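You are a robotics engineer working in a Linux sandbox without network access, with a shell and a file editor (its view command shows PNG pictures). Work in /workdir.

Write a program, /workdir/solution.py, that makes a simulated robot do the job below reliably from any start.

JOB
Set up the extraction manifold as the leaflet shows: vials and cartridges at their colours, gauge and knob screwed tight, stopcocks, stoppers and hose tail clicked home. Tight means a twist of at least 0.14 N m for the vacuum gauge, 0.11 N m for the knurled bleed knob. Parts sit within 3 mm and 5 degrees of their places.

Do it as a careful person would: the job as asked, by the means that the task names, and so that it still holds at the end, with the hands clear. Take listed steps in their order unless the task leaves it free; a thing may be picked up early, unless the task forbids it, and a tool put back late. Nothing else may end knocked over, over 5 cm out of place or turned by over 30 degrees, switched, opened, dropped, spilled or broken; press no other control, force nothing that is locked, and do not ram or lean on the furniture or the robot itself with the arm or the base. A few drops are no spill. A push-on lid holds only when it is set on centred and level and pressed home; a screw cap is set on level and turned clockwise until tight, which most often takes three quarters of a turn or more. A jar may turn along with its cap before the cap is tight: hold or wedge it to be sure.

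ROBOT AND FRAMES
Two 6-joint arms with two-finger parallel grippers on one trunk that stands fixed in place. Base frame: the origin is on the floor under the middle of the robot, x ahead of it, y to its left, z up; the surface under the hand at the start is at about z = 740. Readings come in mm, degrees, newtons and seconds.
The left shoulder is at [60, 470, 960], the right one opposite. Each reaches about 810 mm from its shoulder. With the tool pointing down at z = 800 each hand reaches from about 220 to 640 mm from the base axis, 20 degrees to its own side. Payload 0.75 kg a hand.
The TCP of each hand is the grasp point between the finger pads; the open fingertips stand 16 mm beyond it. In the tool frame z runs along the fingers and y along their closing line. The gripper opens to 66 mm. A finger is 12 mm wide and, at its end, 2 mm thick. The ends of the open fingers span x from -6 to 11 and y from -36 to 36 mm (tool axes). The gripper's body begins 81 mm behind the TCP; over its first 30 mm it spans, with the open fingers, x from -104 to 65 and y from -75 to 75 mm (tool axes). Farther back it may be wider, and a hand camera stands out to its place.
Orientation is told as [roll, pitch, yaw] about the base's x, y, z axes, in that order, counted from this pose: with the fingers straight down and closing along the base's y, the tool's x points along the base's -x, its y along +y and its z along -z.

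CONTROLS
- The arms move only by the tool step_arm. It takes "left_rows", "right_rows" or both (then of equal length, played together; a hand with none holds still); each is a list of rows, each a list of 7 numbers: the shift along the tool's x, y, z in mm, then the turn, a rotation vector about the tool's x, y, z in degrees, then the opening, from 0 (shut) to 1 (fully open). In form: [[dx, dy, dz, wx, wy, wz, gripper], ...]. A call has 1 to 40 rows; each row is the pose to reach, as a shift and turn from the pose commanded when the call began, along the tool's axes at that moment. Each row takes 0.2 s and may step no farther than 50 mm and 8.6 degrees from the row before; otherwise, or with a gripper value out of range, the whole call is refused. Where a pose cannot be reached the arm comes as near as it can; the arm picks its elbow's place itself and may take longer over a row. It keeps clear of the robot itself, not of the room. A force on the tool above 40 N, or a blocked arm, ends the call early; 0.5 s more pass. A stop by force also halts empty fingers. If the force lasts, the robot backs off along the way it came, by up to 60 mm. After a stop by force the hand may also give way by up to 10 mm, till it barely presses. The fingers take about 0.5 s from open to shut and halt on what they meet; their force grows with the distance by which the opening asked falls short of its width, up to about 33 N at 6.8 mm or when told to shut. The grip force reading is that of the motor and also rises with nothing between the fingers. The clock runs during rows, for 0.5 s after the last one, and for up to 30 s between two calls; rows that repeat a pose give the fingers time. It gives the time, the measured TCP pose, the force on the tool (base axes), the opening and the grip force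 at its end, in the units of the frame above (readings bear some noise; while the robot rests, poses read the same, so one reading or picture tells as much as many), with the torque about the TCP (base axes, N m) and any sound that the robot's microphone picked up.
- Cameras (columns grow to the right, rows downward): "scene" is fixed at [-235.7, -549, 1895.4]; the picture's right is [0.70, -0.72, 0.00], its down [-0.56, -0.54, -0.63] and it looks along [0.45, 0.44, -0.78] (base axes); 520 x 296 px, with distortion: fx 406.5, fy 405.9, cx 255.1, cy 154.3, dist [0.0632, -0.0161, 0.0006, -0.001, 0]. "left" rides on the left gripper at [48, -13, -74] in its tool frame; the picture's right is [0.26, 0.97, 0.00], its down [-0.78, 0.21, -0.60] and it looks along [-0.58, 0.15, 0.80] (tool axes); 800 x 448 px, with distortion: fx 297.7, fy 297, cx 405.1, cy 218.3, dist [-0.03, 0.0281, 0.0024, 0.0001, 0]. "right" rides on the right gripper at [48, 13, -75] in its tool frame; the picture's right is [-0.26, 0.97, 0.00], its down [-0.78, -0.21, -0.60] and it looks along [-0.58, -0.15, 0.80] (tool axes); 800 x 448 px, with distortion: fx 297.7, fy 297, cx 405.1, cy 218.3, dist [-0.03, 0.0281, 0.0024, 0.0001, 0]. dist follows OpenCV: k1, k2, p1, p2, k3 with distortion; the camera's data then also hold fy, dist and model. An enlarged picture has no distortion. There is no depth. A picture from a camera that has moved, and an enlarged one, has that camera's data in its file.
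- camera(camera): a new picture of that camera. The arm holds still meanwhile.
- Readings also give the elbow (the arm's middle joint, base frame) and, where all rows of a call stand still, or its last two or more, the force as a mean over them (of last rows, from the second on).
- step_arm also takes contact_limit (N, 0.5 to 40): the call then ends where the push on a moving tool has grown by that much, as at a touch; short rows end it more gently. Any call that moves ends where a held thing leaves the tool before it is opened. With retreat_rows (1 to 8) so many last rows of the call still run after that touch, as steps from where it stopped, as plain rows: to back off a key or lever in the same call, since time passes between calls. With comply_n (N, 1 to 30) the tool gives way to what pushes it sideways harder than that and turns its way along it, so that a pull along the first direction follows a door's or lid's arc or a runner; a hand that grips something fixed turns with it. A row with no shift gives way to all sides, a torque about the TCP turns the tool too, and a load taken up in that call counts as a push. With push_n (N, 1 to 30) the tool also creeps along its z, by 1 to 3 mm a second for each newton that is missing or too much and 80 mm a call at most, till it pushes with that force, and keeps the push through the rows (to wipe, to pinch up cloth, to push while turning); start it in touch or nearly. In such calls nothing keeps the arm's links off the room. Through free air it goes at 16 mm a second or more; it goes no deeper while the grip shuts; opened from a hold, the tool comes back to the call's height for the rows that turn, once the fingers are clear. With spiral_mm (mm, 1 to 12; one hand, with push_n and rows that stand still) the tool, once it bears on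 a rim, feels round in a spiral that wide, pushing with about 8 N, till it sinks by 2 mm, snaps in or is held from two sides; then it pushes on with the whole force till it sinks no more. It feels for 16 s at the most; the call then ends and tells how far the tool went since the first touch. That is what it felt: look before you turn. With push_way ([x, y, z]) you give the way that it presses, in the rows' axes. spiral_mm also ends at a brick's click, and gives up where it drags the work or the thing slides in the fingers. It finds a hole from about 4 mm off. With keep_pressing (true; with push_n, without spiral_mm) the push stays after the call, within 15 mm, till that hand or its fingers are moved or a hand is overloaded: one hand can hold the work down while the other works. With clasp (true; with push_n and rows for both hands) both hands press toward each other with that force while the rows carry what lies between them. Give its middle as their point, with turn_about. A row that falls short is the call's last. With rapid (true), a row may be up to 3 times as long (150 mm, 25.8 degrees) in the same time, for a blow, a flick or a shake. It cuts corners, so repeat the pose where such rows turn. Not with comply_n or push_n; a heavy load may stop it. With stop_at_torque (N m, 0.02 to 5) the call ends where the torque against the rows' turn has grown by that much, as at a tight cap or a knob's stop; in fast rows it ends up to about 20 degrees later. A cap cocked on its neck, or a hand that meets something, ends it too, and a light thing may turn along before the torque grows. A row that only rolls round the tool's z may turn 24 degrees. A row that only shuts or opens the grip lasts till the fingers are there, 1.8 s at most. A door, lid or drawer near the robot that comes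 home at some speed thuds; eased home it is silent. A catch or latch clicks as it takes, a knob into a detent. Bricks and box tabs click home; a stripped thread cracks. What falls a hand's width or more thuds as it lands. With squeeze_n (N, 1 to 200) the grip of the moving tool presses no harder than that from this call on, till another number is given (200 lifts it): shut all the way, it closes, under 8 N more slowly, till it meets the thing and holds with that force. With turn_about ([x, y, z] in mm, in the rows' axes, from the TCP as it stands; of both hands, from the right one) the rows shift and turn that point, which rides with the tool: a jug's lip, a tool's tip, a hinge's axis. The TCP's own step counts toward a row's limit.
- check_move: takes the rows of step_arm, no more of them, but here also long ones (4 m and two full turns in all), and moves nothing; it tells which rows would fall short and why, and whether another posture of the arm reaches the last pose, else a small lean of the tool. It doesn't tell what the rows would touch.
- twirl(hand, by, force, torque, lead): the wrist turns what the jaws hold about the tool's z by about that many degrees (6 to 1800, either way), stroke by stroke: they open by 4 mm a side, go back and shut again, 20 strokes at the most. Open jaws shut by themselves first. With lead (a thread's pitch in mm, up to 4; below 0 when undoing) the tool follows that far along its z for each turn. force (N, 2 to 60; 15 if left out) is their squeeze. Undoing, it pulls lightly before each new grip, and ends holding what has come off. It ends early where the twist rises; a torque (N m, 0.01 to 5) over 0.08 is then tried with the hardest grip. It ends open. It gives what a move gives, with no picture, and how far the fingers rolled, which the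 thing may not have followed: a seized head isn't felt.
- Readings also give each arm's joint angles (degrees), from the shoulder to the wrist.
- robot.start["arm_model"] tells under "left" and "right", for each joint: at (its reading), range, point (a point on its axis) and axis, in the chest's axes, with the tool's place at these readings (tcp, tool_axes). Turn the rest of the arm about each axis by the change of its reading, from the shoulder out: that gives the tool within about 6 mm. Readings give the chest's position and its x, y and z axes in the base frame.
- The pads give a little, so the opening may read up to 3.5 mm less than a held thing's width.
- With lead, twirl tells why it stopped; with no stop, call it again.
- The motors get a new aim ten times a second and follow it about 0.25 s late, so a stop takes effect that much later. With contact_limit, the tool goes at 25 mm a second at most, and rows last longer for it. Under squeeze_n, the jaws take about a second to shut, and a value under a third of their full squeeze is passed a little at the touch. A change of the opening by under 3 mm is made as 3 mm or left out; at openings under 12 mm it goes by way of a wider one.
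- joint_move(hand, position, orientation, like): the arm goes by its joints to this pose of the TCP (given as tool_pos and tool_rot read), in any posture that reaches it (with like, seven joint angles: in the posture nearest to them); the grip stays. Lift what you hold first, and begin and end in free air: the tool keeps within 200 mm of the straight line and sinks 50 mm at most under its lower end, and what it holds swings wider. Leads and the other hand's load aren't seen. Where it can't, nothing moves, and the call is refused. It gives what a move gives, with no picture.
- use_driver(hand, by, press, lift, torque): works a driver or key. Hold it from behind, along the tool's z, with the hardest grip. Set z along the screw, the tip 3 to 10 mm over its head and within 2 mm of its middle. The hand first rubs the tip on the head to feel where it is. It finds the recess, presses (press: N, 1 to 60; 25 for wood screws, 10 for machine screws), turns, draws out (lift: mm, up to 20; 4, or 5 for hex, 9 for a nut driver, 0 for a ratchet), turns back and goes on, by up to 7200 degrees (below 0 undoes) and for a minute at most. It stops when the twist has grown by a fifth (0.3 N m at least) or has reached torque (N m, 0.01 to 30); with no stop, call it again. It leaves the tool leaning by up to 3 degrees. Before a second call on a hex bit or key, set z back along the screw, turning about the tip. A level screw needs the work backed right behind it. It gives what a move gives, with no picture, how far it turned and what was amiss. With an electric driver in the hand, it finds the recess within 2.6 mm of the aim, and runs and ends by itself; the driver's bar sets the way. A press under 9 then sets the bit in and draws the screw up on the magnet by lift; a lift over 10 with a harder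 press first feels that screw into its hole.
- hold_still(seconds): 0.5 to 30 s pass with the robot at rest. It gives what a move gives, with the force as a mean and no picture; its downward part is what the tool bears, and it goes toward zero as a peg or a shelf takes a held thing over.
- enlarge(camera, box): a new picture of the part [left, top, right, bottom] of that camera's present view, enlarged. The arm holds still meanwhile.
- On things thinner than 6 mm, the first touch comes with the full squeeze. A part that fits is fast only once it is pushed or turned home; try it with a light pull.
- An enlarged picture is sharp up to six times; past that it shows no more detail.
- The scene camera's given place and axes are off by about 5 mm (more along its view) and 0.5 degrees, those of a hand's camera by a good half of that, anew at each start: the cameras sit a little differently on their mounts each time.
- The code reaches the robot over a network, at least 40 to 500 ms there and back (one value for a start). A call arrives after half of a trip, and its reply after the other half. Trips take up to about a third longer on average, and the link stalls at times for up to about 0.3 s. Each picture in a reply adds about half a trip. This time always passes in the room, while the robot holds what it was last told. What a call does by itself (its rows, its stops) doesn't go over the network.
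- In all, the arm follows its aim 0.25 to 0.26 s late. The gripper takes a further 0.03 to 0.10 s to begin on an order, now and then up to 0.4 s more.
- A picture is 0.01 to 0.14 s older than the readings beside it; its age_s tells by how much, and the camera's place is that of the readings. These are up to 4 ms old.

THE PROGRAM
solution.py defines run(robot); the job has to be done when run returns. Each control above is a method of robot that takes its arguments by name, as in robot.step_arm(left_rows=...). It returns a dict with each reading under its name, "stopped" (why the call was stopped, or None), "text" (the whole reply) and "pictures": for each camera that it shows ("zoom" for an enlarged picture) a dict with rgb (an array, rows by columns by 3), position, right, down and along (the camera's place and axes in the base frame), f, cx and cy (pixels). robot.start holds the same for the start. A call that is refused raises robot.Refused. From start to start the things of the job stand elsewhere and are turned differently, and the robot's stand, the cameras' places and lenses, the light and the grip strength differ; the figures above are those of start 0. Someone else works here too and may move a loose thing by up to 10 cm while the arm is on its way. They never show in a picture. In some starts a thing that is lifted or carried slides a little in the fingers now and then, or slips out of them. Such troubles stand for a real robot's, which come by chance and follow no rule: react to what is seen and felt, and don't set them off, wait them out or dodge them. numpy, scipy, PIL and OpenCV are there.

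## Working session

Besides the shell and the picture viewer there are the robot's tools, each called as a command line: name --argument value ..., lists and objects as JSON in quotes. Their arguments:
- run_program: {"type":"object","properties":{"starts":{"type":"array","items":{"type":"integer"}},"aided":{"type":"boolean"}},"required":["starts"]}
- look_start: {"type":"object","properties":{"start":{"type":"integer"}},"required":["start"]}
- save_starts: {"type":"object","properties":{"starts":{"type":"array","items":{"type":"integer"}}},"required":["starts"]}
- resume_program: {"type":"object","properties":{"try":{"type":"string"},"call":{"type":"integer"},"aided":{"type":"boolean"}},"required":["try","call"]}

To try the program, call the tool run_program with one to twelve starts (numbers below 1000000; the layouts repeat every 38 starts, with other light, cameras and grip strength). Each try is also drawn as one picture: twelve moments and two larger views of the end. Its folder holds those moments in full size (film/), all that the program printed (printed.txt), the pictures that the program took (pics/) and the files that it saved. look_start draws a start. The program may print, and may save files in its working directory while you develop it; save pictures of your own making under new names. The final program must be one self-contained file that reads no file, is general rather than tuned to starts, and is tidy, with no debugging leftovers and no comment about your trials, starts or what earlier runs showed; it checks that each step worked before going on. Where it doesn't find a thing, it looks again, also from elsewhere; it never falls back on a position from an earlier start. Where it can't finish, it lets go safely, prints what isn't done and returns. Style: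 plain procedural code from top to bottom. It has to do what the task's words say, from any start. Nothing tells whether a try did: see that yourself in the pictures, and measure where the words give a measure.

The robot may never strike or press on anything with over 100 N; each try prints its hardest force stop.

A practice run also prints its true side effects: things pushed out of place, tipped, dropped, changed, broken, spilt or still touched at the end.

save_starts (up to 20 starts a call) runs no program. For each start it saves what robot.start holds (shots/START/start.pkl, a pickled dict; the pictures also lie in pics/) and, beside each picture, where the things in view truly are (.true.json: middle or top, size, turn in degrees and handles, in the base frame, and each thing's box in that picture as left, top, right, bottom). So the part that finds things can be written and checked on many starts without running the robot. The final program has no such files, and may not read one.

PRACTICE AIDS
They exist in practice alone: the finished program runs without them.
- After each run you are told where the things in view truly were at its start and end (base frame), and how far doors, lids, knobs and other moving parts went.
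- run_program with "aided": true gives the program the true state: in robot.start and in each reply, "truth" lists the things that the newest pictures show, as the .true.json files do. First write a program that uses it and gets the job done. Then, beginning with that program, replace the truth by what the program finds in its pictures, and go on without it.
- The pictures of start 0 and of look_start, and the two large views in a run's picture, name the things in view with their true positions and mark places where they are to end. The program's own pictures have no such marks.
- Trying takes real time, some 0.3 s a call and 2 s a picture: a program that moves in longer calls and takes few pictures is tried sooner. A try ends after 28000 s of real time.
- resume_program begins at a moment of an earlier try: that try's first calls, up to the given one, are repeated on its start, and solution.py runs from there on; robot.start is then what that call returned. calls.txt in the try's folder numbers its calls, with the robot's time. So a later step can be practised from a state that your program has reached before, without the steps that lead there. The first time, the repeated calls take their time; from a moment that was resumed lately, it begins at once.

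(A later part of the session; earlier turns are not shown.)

```bash
cd /workdir && cat src/30_views.py src/40_calib.py
```

```text
# ------------------------------------------------------------------ pictures

TABLE_TINT = np.array([140., 165., 190.])
# For each material, as seen where the table has the tint above: the ranges of
# log brightness, log (red / green) and log (blue / green), and how fast the likeness falls outside them.
MATERIALS = {
    "table": [((4.75, 5.45, .15), (-.21, -.135, .025), (.11, .17, .025))],
    "tray": [((4.45, 4.8, .1), (-.1, -.04, .025), (.06, .12, .025)), ((3.7, 4.45, .12), (-.125, -.06, .02), (.02, .13, .02))],
    "block": [((4.8, 5.25, .12), (-.09, -.02, .025), (.03, .09, .025)), ((4.05, 4.8, .1), (-.13, -.07, .02), (.05, .13, .02))],
    "white": [((5.15, 6., .2), (-.05, .07, .025), (-.05, .05, .025))],
    "pale": [((4.6, 6., .2), (-.05, .07, .025), (-.06, .04, .025))],
    "clear": [((2., 6., .3), (-.05, .2, .025), (-.2, .04, .025))],
    "ground": [((4.5, 5.45, .12), (-.21, -.135, .025), (.11, .17, .025)), ((4.42, 4.8, .1), (-.1, -.055, .02), (.07, .12, .02))],
    "black": [((2., 4.1, .12), (-.12, .08, .05), (-.05, .16, .05)), ((4.1, 4.45, .08), (-.05, .02, .015), (0, .06, .015))],
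    "hole": [((2., 5., .2), (-.1, .1, .06), (-.1, .15, .06))],
    "glass": [((4.5, 5.4, .2), (-.16, -.05, .025), (.02, .1, .025))],
    "red": [((4., 5.4, .2), (.55, 1.6, .15), (-.15, .25, .07))],
    "orange": [((4., 5.4, .2), (.35, .9, .1), (-.8, -.22, .07))],
    "yellow": [((4.3, 5.5, .2), (.05, .3, .07), (-1.8, -.6, .18))],
    "brass": [((2.9, 5.6, .2), (.05, .35, .07), (-1.3, -.35, .12))],
    "green": [((3.8, 5.2, .2), (-1.4, -.45, .12), (-.7, -.2, .1))],
    "blue": [((3.8, 5.2, .2), (-.8, -.2, .1), (.45, 1.2, .1))],
}
STUFF = {name: k for k, name in enumerate(MATERIALS)}
AROUND = np.array([STUFF["table" if name in ("tray", "block") else "ground"] for name in STUFF])


def learn_colours(hand, gain):
    """Tabulates, for a camera with this cast, how much each colour looks like each material."""
    rgb = np.indices((64, 64, 64), np.float32).reshape(3, -1) * 4 + 1.5
    r, g, b = rgb * np.float32(gain)[:, None] + 12
    tinted = np.maximum(np.clip((250 - rgb.max(0)) / 10, 0, 1), rgb.min(0) < 205)
    tones = np.log((r + g + b) / 3), tinted * np.log(r / g), tinted * np.log(b / g)
    table = []
    for looks in MATERIALS.values():
        beyond = np.min([sum(((t - t.clip(low, high)) / fall) ** 2 for t, (low, high, fall) in zip(tones, ranges))
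                         for ranges in looks], 0)
        table.append((255 / (1 + .25 * beyond) ** 2).astype(np.uint8))
    S.gain[hand] = gain
    S.likeness[hand] = np.array(table)


def colour_codes(rgb):
    levels = rgb.astype(np.int32) >> 2
    return levels[..., 0] << 12 | levels[..., 1] << 6 | levels[..., 2]


def suits(hand, codes, inner, outer):
    """From -1 to 1: how much more colours look like the inner material than like the outer one."""
    return (S.likeness[hand][inner, codes] - S.likeness[hand][outer, codes].astype(np.float32)) / 255


def make_view(hand, picture, q, width):
    """A picture without distortion, with the arm's state and a mask of the fingers."""
    rgb, f = np.ascontiguousarray(picture["rgb"]), float(picture["f"])
    centre = np.array([picture["cx"], picture["cy"]], float)
    blank = np.zeros(rgb.shape[:2], np.uint8)
    if np.any(picture.get("dist", 0)):
        lens, plain = (np.array([[f, 0, centre[0]], [0, fy, centre[1]], [0, 0, 1]]) for fy in (picture.get("fy", f), f))
        maps = cv2.initUndistortRectifyMap(lens, np.array(picture["dist"], float), None, plain, blank.shape[::-1], cv2.CV_32F)
        rgb = cv2.remap(rgb, *maps, cv2.INTER_CUBIC, borderMode=cv2.BORDER_REPLICATE)
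        blank = cv2.remap(blank, *maps, cv2.INTER_NEAREST, borderValue=1)
    view = Record(hand=hand, rgb=rgb, blank=blank, f=f, centre=centre, q=np.array(q), width=width, maps={})
    view.hidden = finger_mask(view, (-1, 1), 3)
    return view


def pixels(view, X):
    """Where points, given in the camera's frame, lie in the picture."""
    return X[..., :2] / np.maximum(X[..., 2:], 1.) * view.f + view.centre


def sample(image, uv):
    uv = np.asarray(uv, np.float32)
    flat = uv.reshape(-1, uv.shape[-2], 2)
    values = cv2.remap(image, flat[..., 0], flat[..., 1], cv2.INTER_LINEAR, borderMode=cv2.BORDER_REPLICATE)
    return values.reshape(uv.shape[:-1] + image.shape[2:])


def look_up(image, uv, outside):
    u, v = np.moveaxis(np.rint(uv).astype(int), -1, 0)
    inside = (u >= 2) & (u < image.shape[1] - 2) & (v >= 2) & (v < image.shape[0] - 2)
    return np.where(inside, image[v * inside, u * inside], outside)


def back_to_front(pieces, eye):
    least, most = np.array([p.least for p in pieces]), np.array([p.most for p in pieces])
    beyond = least[:, None] >= most - .005
    before = (beyond & (eye > most)).any(2) | (beyond.transpose(1, 0, 2) & (eye < least)).any(2)
    before = before & ~before.T | ((most[:, 2] == least[:, 2]) & (eye[2] > most[:, 2]))[:, None] & (np.arange(len(pieces)) == 0)
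    before[0, 0] = False
    left, order = list(range(len(pieces))), []
    while left:
        order.append(pieces[left.pop(int(before[left][:, left].sum(1).argmin()))])
    return order


def paint(view, T, shape):
    """Draws a shape whose pose in the camera's frame is T: which piece each pixel shows, and their outlines."""
    order = back_to_front([p for p in shape if p.stuff], inv(T)[:3, 3])
    labels, outlines = np.zeros(view.rgb.shape[:2], np.uint8), []
    for p in order:
        X = apply(T, p.points)
        ahead = X[:, 2] > 4
        if ahead.sum() < 3:
            continue
        uv = pixels(view, X[ahead])
        hull = cv2.convexHull(uv.astype(np.float32), returnPoints=False)[:, 0]
        outlines.append((p.stuff, p.points[ahead][hull], uv[hull]))
        cv2.fillConvexPoly(labels, np.rint(uv[hull].clip(-2e4, 2e4) * 16).astype(np.int32), len(outlines), shift=4)
    return labels, outlines


def finger_mask(view, sides, margin):
    shape = [p for side in sides for p in finger(side, view.width)]
    mask = (paint(view, inv(mount(view.hand)), shape)[0] > 0).astype(np.uint8)
    return cv2.dilate(mask, np.ones((2 * margin + 1,) * 2, np.uint8)) | view.blank


def outline_marks(view, T, shape, spacing):
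    """Points along the edges that the shape should show, with their outward normals and both sides' materials."""
    labels, outlines = paint(view, T, shape)
    found = []
    for k, (stuff, X, uv) in enumerate(outlines):
        X, uv = np.vstack([X, X[:1]]), np.vstack([uv, uv[:1]])
        steps = np.diff(uv, axis=0)
        way = np.r_[0, np.cumsum(norm(steps))]
        count = int(np.clip(way[-1] / spacing, 10, 600))
        at = (np.arange(count) + .5) * way[-1] / count
        side = np.minimum(np.searchsorted(way, at) - 1, len(steps) - 1)
        share = ((at - way[side]) / (norm(steps)[side] + 1e-9))[:, None]
        found.append(np.c_[X[side] * (1 - share) + X[side + 1] * share, unit(steps[side] @ [[0, -1], [1, 0]]),
                           np.full(count, k + 1)])
    found = np.vstack(found) if found else np.zeros((0, 6))
    X, normal, label = found[:, :3], found[:, 3:5], found[:, 5].astype(int)
    uv = pixels(view, apply(T, X))
    inner, outer = look_up(labels, uv - 1.5 * normal, 255), look_up(labels, uv + 1.5 * normal, 255)
    stuffs = np.full(256, -1)
    stuffs[1:len(outlines) + 1] = [STUFF[o[0]] for o in outlines]
    keep = (inner == label) & (outer < label) & (stuffs[inner] != stuffs[outer]) & (look_up(view.hidden, uv, 1) == 0)
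    inner, outer = stuffs[inner[keep]], stuffs[outer[keep]]
    return X[keep], uv[keep], normal[keep], inner, np.where(outer < 0, AROUND[inner], outer)


def find_edges(view, T, shape, reach):
    """Seeks each expected edge within reach (pixels) along its normal."""
    X, uv, normal, inner, outer = outline_marks(view, T, shape, max(5., min(reach, 10)))
    edges = Record(X=X, normal=normal, target=uv, weight=np.zeros(len(X)), offset=np.zeros(len(X)))
    if len(X) == 0:
        return edges
    step = max(.5, reach / 12)
    pad, half = max(2, int(round(2.5 / step)) + 1), max(1, int(round(1 / step)))
    s = np.arange(-int(reach / step) - pad, int(reach / step) + pad + 1) * step
    track = uv[:, None] + normal[:, None] * s[:, None]
    along = (normal @ [[0, 1], [-1, 0]])[:, None] * 1.2
    rgb = sum(sample(view.rgb, track + k * along).astype(np.float32) for k in (-1, 0, 1)) / 3
    fit = suits(view.hand, colour_codes(rgb), inner[:, None], outer[:, None])
    shut = look_up(view.hidden, track, 1) > 0
    rgb *= S.gain[view.hand].astype(np.float32)
    slope, light_slope = (norm((v[:, 2 * half:] - v[:, :-2 * half])[:, pad - half:half - pad]) for v in (rgb, rgb ** 1.5))
    change = np.clip(fit[:, :-2 * pad] - fit[:, 2 * pad:], 0, 1.2) * (fit[:, :-2 * pad] > -.3)
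    farther = np.maximum.accumulate(np.pad(slope, ((0, 0), (0, pad + half)))[:, ::-1], 1)[:, ::-1][:, pad + half:]
    outermost = (outer == STUFF["ground"]) * np.select([inner == STUFF["clear"], inner == STUFF["black"]], [1, .45])
    change = np.maximum(change, outermost[:, None] / (1 + (farther / 12) ** 2))
    change = change * ~(shut[:, :-2 * pad] | shut[:, 2 * pad:])
    s = s[pad:-pad]
    best = (change * slope / (slope + 30) / (1 + .5 * (s / reach) ** 2)).argmax(1)
    near = abs(s - s[best][:, None]) <= max(1.6, step)
    mass = (np.maximum(light_slope - .6 * (light_slope * near).max(1)[:, None], 0) + 1e-9) * near
    edges.offset = (mass * s).sum(1) / mass.sum(1)
    edges.target = uv + normal * edges.offset[:, None]
    edges.weight = np.clip(change[np.arange(len(X)), best] * 2 - .2, 0, 1) * np.clip((slope * near).max(1) / 10 - .5, 0, 1)
    return edges


def edge_equations(view, T, edges):
    """How far the edges lie off, and how that changes with a small shift and turn of the thing in its own axes."""
    X = apply(T, edges.X)
    miss = dot(edges.target - pixels(view, X), edges.normal)
    pull = np.c_[edges.normal, -dot(edges.normal, X[:, :2]) / X[:, 2]] * (view.f / X[:, 2:]) @ T[:3, :3]
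    return miss, np.c_[pull, np.cross(edges.X, pull)]


def fit_shape(views, cameras, shape, T, slack, reaches=(12, 6, 3, 2), play=0.):
    """Moves the pose T till the shape's edges meet those in the views.

    slack (6 x 6) is the covariance of T, and play (mm) is by how much the views may disagree. Gives the pose, the share of the edges
    that agree with it in each view, and how firmly they hold it (6 x 6)."""
    first, prior = T, np.linalg.inv(slack)
    for reach in reaches:
        found = [find_edges(v, inv(C) @ T, shape, reach) for v, C in zip(views, cameras)]
        for scale in (.6 * reach, .3 * reach, .18 * reach, .18 * reach):
            firmness, pull, shares, counts = np.zeros((6, 6)), np.zeros(6), [], []
            for v, C, edges in zip(views, cameras, found):
                miss, J = edge_equations(v, inv(C) @ T, edges)
                w = edges.weight / (1 + (miss / scale) ** 2) ** 1.5 / max(.6, .4 * reach) ** 2
                firmness += J.T @ (J * w[:, None])
                pull += J.T @ (w * miss)
                shares.append((edges.weight * (abs(miss) < 1 + v.f / 900 + play * v.f / norm(T[:3, 3] - C[:3, 3]))).sum() / (len(miss) + 3))
                counts.append(len(miss))
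            T = T @ nudge(np.linalg.solve(firmness + prior, pull - prior @ gap(first, T)))
    return Record(T=T, shares=np.array(shares), counts=np.array(counts), firmness=firmness,
                  share=np.dot(shares, counts) / (sum(counts) + 5))


def spread(T, place, angle, pivot=np.zeros(3)):
    """The covariance, in T's own axes, of shifts (mm) and turns about a pivot (degrees) along the axes that T is given in."""
    lever = np.eye(6)
    lever[:3, 3:] = np.cross(np.eye(3), pivot)
    R = lever @ np.kron(np.eye(2), T[:3, :3].T)
    return R @ np.diag(np.r_[np.broadcast_to(place, 3), np.broadcast_to(angle, 3) * DEG] ** 2) @ R.T


def masked(view, things):
    """The view with all that the things cover marked as hidden."""
    camera, hidden = inv(camera_of(view)), view.hidden
    for thing in things:
        hidden = hidden | cv2.dilate(np.minimum(paint(view, camera @ thing.T, thing.shape)[0], 1), np.ones((9, 9), np.uint8))
    return Record(**{**vars(view), "hidden": hidden, "maps": {}})


# ------------------------------------------------------------------ where the hands and cameras truly are

# For each arm: six joint offsets, three joints' give under weight, and the camera's shift and turn on its mount.
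ARM_SLACK = np.r_[np.full(6, 3 * DEG), np.full(3, .25 * DEG), 4, 4, 6, np.full(3, .5 * DEG)]
GIVING_JOINTS = np.eye(6)[[1, 2, 4]]


def joint_errors(hand, q, errors=None):
    errors = S.errors[hand] if errors is None else errors
    return errors[:6] + errors[6:9] @ GIVING_JOINTS * weight_torque(hand, q)


def true_tool(hand, q, errors=None):
    return forward(hand, q + joint_errors(hand, q, errors))


def mount(hand, errors=None):
    """The camera's pose in the tool's frame."""
    return S.given_mount[hand] @ nudge((S.errors[hand] if errors is None else errors)[9:])


def camera_of(view):
    return true_tool(view.hand, view.q) @ mount(view.hand)


def tool_reading(reply, hand):
    R = Rotation.from_euler("xyz", reply[hand + "_tool_rot"], degrees=True).as_matrix() @ TOOL_DOWN
    return pose(R, reply[hand + "_tool_pos"])


def joint_signs(hand):
    return np.array([-SIDE[hand], 1, 1, -SIDE[hand], 1, -SIDE[hand]]) * DEG


def joint_reading(reply, hand):
    """The joint angles that give the tool's pose as it is read."""
    q = np.array(reply[hand + "_joint angles"], float)[[0, 1, 3, 4, 5, 6]] * joint_signs(hand)
    read = tool_reading(reply, hand)
    weights = np.r_[np.ones(3), np.full(3, 1 / DEG)]
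    T = forward(hand, q)
    miss = np.r_[read[:3, 3] - T[:3, 3], turn_vector(read[:3, :3] @ T[:3, :3].T)] * weights
    J = jacobian(hand, q) * weights[:, None]
    return q + np.linalg.solve(J.T @ J + np.eye(6) / DEG ** 2, J.T @ miss)


def picture_pose(picture):
    u, _, v = np.linalg.svd(np.array([picture["right"], picture["down"], picture["along"]], float).T)
    return pose(u @ v, picture["position"])


def note_sighting(view, plate, seen, firmness):
    """Keeps a plate's pose as a camera saw it (plate None: the hand's own fingers), to calibrate with."""
    blur = spread(np.eye(4), .25, .07, inv(seen)[:3, 3]) if plate else spread(np.eye(4), .1, .3)
    values, axes = np.linalg.eigh(np.linalg.inv(np.linalg.inv(firmness + 1e-6 * np.eye(6)) + blur))
    S.sightings.append(Record(hand=view.hand, q=view.q, plate=plate, seen=seen, stay=plate and plate.stay,
                              weights=(axes * np.sqrt(values.clip(0))).T))


def calibrate(rounds=3):
    """Finds the arms' errors and the plates' poses that best explain all sightings."""
    stays = list({id(s.stay): s.stay for s in S.sightings if s.plate}.values())
    slot = {id(stay): k for k, stay in enumerate(stays)}
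    size = len(ARM_SLACK)
    count = 2 * size + 6 * len(stays)
    for _ in range(rounds):
        normal, pull = np.zeros((count, count)), np.zeros(count)
        for k, hand in enumerate(HANDS):
            own = slice(k * size, (k + 1) * size)
            normal[own, own] += np.diag(ARM_SLACK ** -2)
            pull[own] -= S.errors[hand] / ARM_SLACK ** 2
            group = [s for s in S.sightings if s.hand == hand]
            if not group:
                continue
            q, seen = np.array([s.q for s in group]), np.array([s.seen for s in group])
            loose = np.array([s.plate is not None for s in group])[:, None, None]
            places = np.array([s.stay.T if s.plate else np.eye(4) for s in group])

            def misses(errors):
                return gap(places, np.where(loose, true_tool(hand, q, errors), np.eye(4)) @ mount(hand, errors) @ seen)
            miss = misses(S.errors[hand])
            slopes = np.stack([(misses(S.errors[hand] + d) - miss) / d.sum() for d in np.diag(ARM_SLACK * 1e-3)], -1)
            for s, m, slope in zip(group, miss, slopes):
                J = np.zeros((6, count))
                J[:, own] = slope
                if s.plate:
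                    J[:, 2 * size + 6 * slot[id(s.stay)]:][:, :6] = -np.eye(6)
                J, m = s.weights @ J, s.weights @ m
                s.misfit = norm(m)
                w = 1 / (1 + (s.misfit / 5) ** 2) if _ or S.calibrated else 1 / (1 + s.misfit / 5)
                normal += w * J.T @ J
                pull -= w * J.T @ m
        for k, stay in enumerate(stays):
            own, prior = slice(2 * size + 6 * k, 2 * size + 6 * k + 6), np.linalg.inv(stay.slack)
            normal[own, own] += prior
            pull[own] -= prior @ gap(level(*stay.T[:2, 3], stay.height, yaw_of(stay.T)), stay.T)
        S.doubt = np.linalg.inv(normal)
        step = S.doubt @ pull
        for k, hand in enumerate(HANDS):
            S.errors[hand] = S.errors[hand] + step[k * size:(k + 1) * size]
        for k, stay in enumerate(stays):
            stay.T = stay.T @ nudge(step[2 * size + 6 * k:][:6])
```

```bash
cd /workdir && cat src/50_find.py src/60_move.py
```

```text
# ------------------------------------------------------------------ finding things

BENCH = np.array([[150., -560.], [850., 950.]])


def material_map(view, stuff):
    """For each pixel, how much it looks like a material, from 1 to 255; 0 where the fingers are."""
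    if stuff not in view.maps:
        likeness, k, smooth = S.likeness[view.hand], STUFF[stuff], cv2.blur(view.rgb, (3, 3))
        if stuff == "clear":
            contrast = cv2.morphologyEx(smooth[..., 1], cv2.MORPH_GRADIENT, np.ones((5, 5), np.uint8))
            looks = np.clip((contrast * np.float32(S.gain[view.hand][1]) - 10) * 10, 0, 255).astype(np.uint8)
        elif stuff in ("table", "ground"):
            looks = likeness[k][colour_codes(smooth)]
        else:
            looks = cv2.subtract(likeness[k], likeness[AROUND[k]]).ravel()[colour_codes(smooth)]
        view.maps[stuff] = np.maximum(looks, 1) * (view.hidden == 0)
    return view.maps[stuff]


def slant(view, z, corner, cell, size):
    """For each spot of a level map, the sine of the angle at which the view looks down on it, from the vertical."""
    x, y, height = np.float32(camera_of(view)[:3, 3] - [*corner, z])
    aside = (cell * np.arange(size[0], dtype="f") - x) ** 2 + ((cell * np.arange(size[1], dtype="f") - y) ** 2)[:, None]
    return np.sqrt(aside / (aside + height ** 2))


def layer_map(views, stuff, z, corner, cell, size):
    """A map of the level plane at height z: how much each spot looks like the material, over the views that see it."""
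    total, seen = np.zeros(size[::-1], np.float32), np.zeros(size[::-1], np.float32)
    for view in views:
        plane = (inv(camera_of(view)) @ [[cell, 0, corner[0]], [0, cell, corner[1]], [0, 0, z], [0, 0, 1]])[:3]
        lens = np.array([[view.f, 0, view.centre[0]], [0, view.f, view.centre[1]], [0, 0, 1]])
        layer = cv2.warpPerspective(material_map(view, stuff), lens @ plane, size,
                                    flags=cv2.INTER_NEAREST | cv2.WARP_INVERSE_MAP)
        slope = plane[2].astype(np.float32)
        depth = slope[0] * np.arange(size[0], dtype="f") + (slope[1] * np.arange(size[1], dtype="f") + slope[2])[:, None]
        weight = ((layer > 0) & (depth > 40) & (depth < 800)) * np.minimum(np.float32(view.f) / np.maximum(depth, 40), 2)
        if stuff in COLOUR_PLACES and z > TABLE + 44:
            weight *= .01 + slant(view, z, corner, cell, size) ** 4
        total += weight * layer
        seen += weight
    return total / (255 * (seen + .03)), seen


def vote(views, probes, region, cell, yaws, count, apart, allowed=None, maps=None):
    """The best places (x, y, yaw, score) for a pattern of probes: groups of material, weight, height and points."""
    margin = int(max(72, *[norm(np.array(p[3])).max() for p in probes]) / cell) + 2
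    inner = np.ceil((region[1] - region[0]) / cell).astype(int)
    size, maps = tuple(int(n) for n in inner + 2 * margin), {} if maps is None else maps
    for stuff, _, z, _ in probes:
        if (stuff, z, size) not in maps:
            maps[stuff, z, size] = layer_map(views, stuff, z, region[0] - margin * cell, cell, size)[0]
    layers = [maps[stuff, z, size] * np.float32(weight / len(points)) for stuff, weight, z, points in probes]
    best, best_yaw = np.full(inner[::-1], -9., np.float32), np.zeros(inner[::-1], np.float32)
    for yaw in yaws:
        score = np.zeros_like(best)
        for layer, probe in zip(layers, probes):
            for i, j in np.rint(np.array(probe[3]) @ about(2, yaw)[:2, :2].T / cell).astype(int) + margin:
                score += layer[j:j + inner[1], i:i + inner[0]]
        best_yaw[score > best] = yaw
        np.maximum(best, score, out=best)
    if allowed is not None:
        best[~allowed] = -9
    places = []
    for _ in range(count):
        j, i = np.unravel_index(best.argmax(), best.shape)
        places.append((*(region[0] + cell * np.array([i, j])), float(best_yaw[j, i]), float(best[j, i])))
        cv2.circle(best, (int(i), int(j)), int(apart / cell), -9., -1)
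    return places


def part_probes(kind, mode, height):
    """Points inside a resting part, by material and height, and a ring of bare ground around it."""
    shape = [p for p in SHAPES[kind] if p.solid and (p.stuff != "clear" or kind == "hose tail")]
    groups = {}
    for p in shape:
        core = np.linspace(p.low, p.high, 2 * int(1 + p.half[2] / 3) + 1)[1::2]
        across = np.r_[[[0, 0]], CIRCLE[::9] * .6 * p.half[0]] if p.half[0] > 7 else np.zeros((1, 2))
        for x, y, z in apply(mode.T, [(*(p.middle[:2] + at), z) for z in core for at in across]):
            if z > 0:
                groups.setdefault(p.stuff, {}).setdefault(round(z / 6) * 6 + height, []).append((x, y))
    if kind == "gauge" and mode.name == "upright":
        groups = {"pale": {height + 36: CIRCLE[::6] * 14}, "black": {height + 24: CIRCLE[::3] * 21}}
    telling = "orange" if kind == "stopcock" else next(iter(groups))
    weights = {stuff: 1 if len(groups) == 1 else .8 if stuff == telling else .3 for stuff in groups}
    probes = [(stuff, weights[stuff] * len(points) / sum(map(len, layers.values())), z, np.array(points))
              for stuff, layers in groups.items() for z, points in layers.items()]
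    X = apply(mode.T, np.vstack([p.points for p in shape]))
    ring = CIRCLE[::3] * ((X.max(0) - X.min(0))[:2] / 2 + 9) + (X.max(0) + X.min(0))[:2] / 2
    return probes + [("ground", .4, height, ring)] + [(stuff, -weight, round(X[:, 2].mean() / 6) * 6 + height, ring * 1.15)
                                                      for stuff, weight in weights.items()]


def within(thing, spots, margin):
    """Which spots (... x 2) lie over a thing, or within the margin of it."""
    X = np.vstack([p.points for p in thing.shape])
    X = X @ (level(0, 0, 0, -yaw_of(thing.T)) @ thing.T)[:3, :3].T
    local = (spots - thing.T[:2, 3]) @ about(2, yaw_of(thing.T))[:2, :2]
    return ((local > X.min(0)[:2] - margin) & (local < X.max(0)[:2] + margin)).all(-1)


def views_of(point, views, count, but=(), axis=np.zeros(3)):
    """The views that show a point best, across an axis and from directions as unlike as can be."""
    rated = []
    for view in views:
        camera = camera_of(view)
        X = apply(inv(camera), point)
        around = pixels(view, X + np.c_[CIRCLE[::6] * 12, np.zeros(6)])
        if X[2] > 50 and not look_up(view.hidden, around, 1).any():
            line = np.linspace(point, camera[:3, 3], 40)[3:]
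            if all(distance_to(t, line).min() > 2 for t in S.things if not any(t is b for b in but)):
                sight = unit(point - camera[:3, 3])
                rated.append([min(view.f / norm(X), 5) ** .7 * (1.02 - dot(sight, axis) ** 2), sight, view])
    chosen, best = [], max([r[0] for r in rated], default=0)
    rated = [r for r in rated if r[0] > .25 * best]
    while rated and len(chosen) < count:
        _, sight, view = rated.pop(int(np.argmax([r[0] for r in rated])))
        chosen.append(view)
        for r in rated:
            r[0] *= min(1, .4 + angle_between(r[1], sight))
    return chosen


def agreement(view, T, shape):
    """How well the colours inside a shape's outline suit its materials, each of which counts alike."""
    labels, outlines = paint(view, T, shape)
    v, u = np.nonzero(labels)
    shown = view.hidden[v, u] == 0
    stuffs = np.array([0] + [STUFF[o[0]] for o in outlines])[labels[v, u]][shown]
    codes = colour_codes(view.rgb[v, u][shown])
    marks = []
    for k in set(stuffs) - {STUFF["clear"]}:
        suited = suits(view.hand, codes[stuffs == k], k, STUFF["ground"])
        if list(STUFF)[k] in COLOUR_PLACES:  # a label may hide a part of the band
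            suited = np.sort(suited)[len(suited) // 3:]
        marks.append((min(1, 4 * (stuffs == k).mean()), suited.mean()))
    return sum(w * m for w, m in marks) / sum(w for w, _ in marks) if marks else .6


def fit_part(kind, T, views, place=(6, 6, 2), angle=(4, 4, 15)):
    """Fits a part to views, and rates the fit from 0 to 1."""
    cameras = [camera_of(v) for v in views]
    middle = EZ * HEIGHT[kind] / 2
    scale = max(v.f / norm(apply(T, middle) - C[:3, 3]) for v, C in zip(views, cameras))
    first = np.clip(np.max(place) * scale, 4, 40)
    reaches = np.geomspace(first, 2, 2 + int(np.log2(first / 2)))
    fit = fit_shape(views, cameras, SHAPES[kind], T, spread(T, place, angle, middle), reaches, .5)
    colours = np.mean([agreement(v, inv(C) @ fit.T, SHAPES[kind]) for v, C in zip(views, cameras)])
    fit.rating = fit.share * np.clip(.4 + colours, 0, 1)
    fit.colours = colours
    return fit


def supports(region, everywhere):
    """The levels that a part may rest on in a region: height, whether it has holes, its extent, and a test of spots."""
    plates = [t for t in S.things if t.kind in PLATES or t.kind == "leaflet"]
    tops = {"tray": TRAY_TOP, **({"cover": COVER_TOP, "chamber": BLOCK_TOP} if everywhere else {})}
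    levels = [(TABLE, False, region, lambda spots: ~np.any([within(t, spots, 0) for t in plates], 0))]
    for t in plates:
        low, high = bounds(t)
        extent = np.array([np.maximum(low[:2] - 4, region[0]), np.minimum(high[:2] + 4, region[1])])
        if t.kind in tops and (extent[1] > extent[0] + 4).all():
            levels.append((t.T[2, 3] + tops[t.kind], t.kind == "tray", extent, lambda spots, t=t: within(t, spots, 2)))
    return levels


def seek_part(kind, views, region, but=(), everywhere=False, tries=5, maps=None):
    """Fits of a part to the views, best first, at places that no other known part takes."""
    others = [t for t in S.things if t.kind in RESTS and not any(t is b for b in but)]
    guesses, maps = [], {} if maps is None else maps
    for height, holed, extent, over in supports(region, everywhere):
        spots = np.indices(np.ceil((extent[1] - extent[0]) / 2).astype(int)).T * 2 + extent[0]
        allowed = over(spots) & ~np.any([np.zeros(spots.shape[:2], bool), *[within(t, spots, 3) for t in others]], 0)
        for mode in RESTS[kind]:
            if holed or not mode.sunk:
                yaws = [0] if mode.round else np.arange(24) * 15 * DEG
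                for x, y, yaw, score in vote(views, part_probes(kind, mode, height), extent, 2, yaws, PART_COUNTS[kind] + 2, 20, allowed, maps):
                    guesses.append((score, mode, height, x, y, yaw))
    places, fits = [], []
    for score, mode, height, x, y, yaw in sorted(guesses, key=lambda g: -g[0]):
        first = next((p for p in places if np.hypot(p[0] - x, p[1] - y) < 20), None)
        if first is None and len(places) < tries:
            first = x, y, score
            places.append(first)
        if first is None or score < max(.45, first[2] - .3):
            continue
        start = level(x, y, height, yaw) @ mode.T
        shown = views_of(apply(start, [0, 0, HEIGHT[kind] / 2]), views, 3, but, start[:3, 2] * (HEIGHT[kind] > 50))
        for half_turn in (0,) if mode.round or family(kind) not in ("hose tail", "stopper", "knob") else (0, np.pi):
            if shown:
                start = level(x, y, height, yaw + half_turn) @ mode.T
                fit = fit_part(kind, start, shown)
                fit.rating *= np.exp(-(angle_between(fit.T[2, :3], start[2, :3]) / .4) ** 2)
                fit.rating *= .85 if mode.name == "inverted" else 1
                fit.mode, fit.height, fit.score, fit.views = mode, height, score, shown
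                fits.append(fit)
    return sorted(fits, key=lambda f: -f.rating)


# ------------------------------------------------------------------ driving the arms

JOINT_LOW = np.array([-100, -95, 10, -165, 16, -168]) * DEG
JOINT_HIGH = np.array([100, 64, 170, 165, 120, 168]) * DEG
SAG = np.array([0, -.2, -.1, -.7, -.27, -1]) * DEG          # per N m of weight
FRICTION = np.array([.17, .55, .15, .12, .22, .18]) * DEG   # how far a joint trails its aim
LOAD_FRICTION = np.array([0, .09, .1, 0, 0, 0]) * DEG
GIVE = np.array([.35, .32, .11, 1., .35, 2.]) * DEG         # per N m that the tool exerts


def call(control, **arguments):
    reply = getattr(S.robot, control)(**arguments)
    take_readings(reply)
    for hand, held in S.held.items():
        if held:
            held.thing.T = tool(hand) @ held.grip
    return reply


def take_readings(reply):
    for hand in HANDS:
        S.q[hand], S.width[hand] = joint_reading(reply, hand), float(reply[hand + "_width"])


def tool(hand):
    return true_tool(hand, S.q[hand])


def joints_for(hand, T):
    """What the joints must read for the tool to be truly at T; NaN where out of reach."""
    q = backward(hand, T)
    return q - joint_errors(hand, q - S.errors[hand][:6])


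def leeway(q):
    """How far (radians) the joints are from their limits and from a stretched elbow; below 0 if out of reach."""
    return np.nan_to_num(np.minimum(q - JOINT_LOW, JOINT_HIGH - q).min(-1), nan=-1.)


def lag(hand, q):
    """By how much the aim leads each joint against its weight, and by how much more to make it move."""
    torque, load = weight_torque(hand, q), S.load[hand] * 9.81 * down_torque(hand, q)
    trim = S.trim[hand]
    return SAG * torque - GIVE * load + trim.mean(0), FRICTION + LOAD_FRICTION * abs(torque + load) + (trim[1] - trim[0]) / 2


def down_torque(hand, q, point=np.zeros(3)):
    """The joints' torques (N m) for one newton downward at a point of the tool."""
    points, axes, T = chain(hand, q)
    return .001 * np.cross(apply(T, point)[..., None, :] - points, axes)[..., 2]


def rows_for(hand, aims):
    """The rows of one call for as many of the aims as fit into it, and the aim of each row."""
    origin, last, played, rows = forward(hand, S.aim[hand]), S.aim[hand], [], [np.zeros(6)]
    for aim in aims:
        step = (gap(origin, forward(hand, aim)) - rows[-1]) / [49, 49, 49, 8.4 * DEG, 8.4 * DEG, 8.4 * DEG]
        parts = np.linspace(last, aim, 2 + int(max(norm(step[:3]), norm(step[3:])) * 1.02))[1:]
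        if played and (len(rows) + len(parts) > 41 or norm(rows[-1][3:]) > 110 * DEG):
            break
        rows += list(gap(origin, forward(hand, parts)))
        played.append(len(parts))
        last = aim
    return np.array(rows[1:]) / [1, 1, 1, DEG, DEG, DEG], played


def send(hand, aims, openings=None, **options):
    """Plays aims for the joints, as a rule one a row, in as many calls as it takes."""
    openings = np.broadcast_to(S.opening[hand] if openings is None else openings, len(aims))
    while True:
        rows, played = rows_for(hand, aims)
        done = len(played)
        rows = np.c_[rows, np.repeat(np.clip(openings[:done] / FULL_OPENING, 0, 1), played)]
        reply = call("step_arm", **{hand + "_rows": rows.round(4).tolist()}, **options)
        S.aim[hand], S.opening[hand] = aims[done - 1], float(openings[done - 1])
        if "out of reach" in reply["text"]:
            reply["stopped"] = reply["stopped"] or "out of reach"
        if reply["stopped"]:
            S.aim[hand] = S.q[hand] + lag(hand, S.q[hand])[0]
        aims, openings = aims[done:], openings[done:]
        if reply["stopped"] or len(aims) == 0:
            return reply


def in_steps(hand, waypoints, stride, twist):
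    """Joint angles along waypoints, so that no step is longer than stride (mm) or turns more than twist (degrees)."""
    dense = np.vstack([np.linspace(a, b, 24, endpoint=False) for a, b in zip(waypoints[:-1], waypoints[1:])] + [waypoints[-1]])
    T = forward(hand, dense)
    steps = gap(T[:-1], T[1:])
    effort = np.max([norm(steps[:, :3]) / stride, norm(steps[:, 3:]) / DEG / twist, abs(np.diff(dense, axis=0)).max(1) / DEG / twist / 1.2], 0)
    way = np.r_[0, np.cumsum(effort + 1e-9)]
    marks = [0.]
    while marks[-1] < way[-1]:
        marks.append(marks[-1] + min(1., .3 + .35 * (len(marks) - 1), .2 + .45 * (way[-1] - marks[-1])))
    marks = np.array(marks[1:]) * way[-1] / marks[-1]
    return np.stack([np.interp(marks, way, dense[:, j]) for j in range(6)], 1)


def headings(start, path):
    """For each step of a path, which way each joint last had to move: -1, 0 or 1."""
    way, ways = np.zeros(6), []
    for q in path:
        moves = abs(q - start) > FRICTION / 8
        way, start = np.where(moves, np.sign(q - start), way), np.where(moves, q, start)
        ways.append(way)
    return np.array(ways)


def follow(hand, waypoints, stride=42., twist=7., dwell=2, opening=None, learn=True, **options):
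    """Takes the joints through waypoints, leading each by its lag, and leaves them at rest in the last."""
    path = in_steps(hand, np.vstack([S.q[hand], waypoints]), stride, twist)
    way = headings(S.q[hand], path)
    sag, friction = lag(hand, path)
    aims = path + sag + way * friction
    aims = np.vstack([aims] + [aims[-1]] * dwell + [path[-1] + sag[-1]])
    openings = np.where(np.arange(len(aims)) < len(path) / 2, S.opening[hand], opening or S.opening[hand])
    reply = send(hand, aims, openings, **options)
    if learn and dwell > 1 and not reply["stopped"]:
        short = np.clip(path[-1] - S.q[hand], -FRICTION, FRICTION) * (way[-1] == [[-1], [1]])
        S.trim[hand] = np.clip(S.trim[hand] + .7 * short, -2 * FRICTION, 2 * FRICTION)
    return reply


def line_to(hand, T):
    """Waypoints that take the tool to T in a straight line."""
    way = gap(tool(hand), T)
    shares = np.linspace(0, 1, 2 + int(max(norm(way[:3]) / 12, norm(way[3:]) / (8 * DEG))))[1:]
    q = joints_for(hand, tool(hand) @ nudge(shares[:, None] * way))
    if not np.isfinite(q).all() or abs(np.diff(np.vstack([S.q[hand], q]), axis=0)).max() > 60 * DEG:
        raise Trouble(f"the {hand} arm cannot go straight there")
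    return q


def glide(hand, T, stride=10., **options):
    reply = follow(hand, line_to(hand, T), stride, 4., **options)
    if reply["stopped"]:
        raise Trouble(f"the {hand} hand was stopped: {reply['stopped']}")
    return reply


def resync(hand):
    """Gives the arm an absolute aim again, where it stands in free air."""
    S.aim[hand] = S.q[hand] + lag(hand, S.q[hand])[0]
    T = forward(hand, S.aim[hand])
    angles = Rotation.from_matrix(T[:3, :3] @ TOOL_DOWN).as_euler("xyz", degrees=True)
    try:
        call("joint_move", hand=hand, position=T[:3, 3].tolist(), orientation=angles.tolist(),
             like=np.insert(S.aim[hand] / joint_signs(hand), 2, 0).tolist())
    except S.robot.Refused:
        pass


def arrive(hand, T, within=.5, point=np.zeros(3), tries=6):
    """Corrects the joints till a point of the tool is where the tool's pose T has it."""
    for _ in range(tries):
        miss = apply(T, point) - apply(tool(hand), point)
        note("  arrive", miss)
        if norm(miss * [1, 1, .5]) < within:
            break
        glide(hand, T, dwell=3)


def bear_down(hand, T, force, point=np.zeros(3), rows=5, dwell=3, **options):
    """Aims the tool at T, and beyond that by as much as makes a point of it press straight down with this force."""
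    path = np.linspace(S.q[hand], joints_for(hand, T), rows + 1)[1:]
    if not np.isfinite(path).all():
        raise Trouble(f"the {hand} arm cannot reach there")
    sag, friction = lag(hand, path)
    sinking = joints_for(hand, shift(0, 0, -1) @ T) - path[-1]
    aims = path + sag + np.tanh(sinking / (.02 * DEG)) * friction + force * GIVE * down_torque(hand, path, point)
    aims = S.aim[hand] + (aims[-1] - S.aim[hand]) * np.linspace(0, 1, rows + 1)[1:, None]
    return send(hand, np.vstack([aims] + [aims[-1]] * dwell), **options)


def ease(hand, opening=None, rows=3, **options):
    """Lets the arm stand without pushing, and then sets the fingers."""
    aim = S.q[hand] + lag(hand, S.q[hand])[0]
    first = 2 if abs(aim - S.aim[hand]).max() > .8 * DEG else 0
    openings = [S.opening[hand]] * first + [S.opening[hand] if opening is None else opening] * rows
    return send(hand, np.array([aim] * len(openings)), np.array(openings), **options)
```

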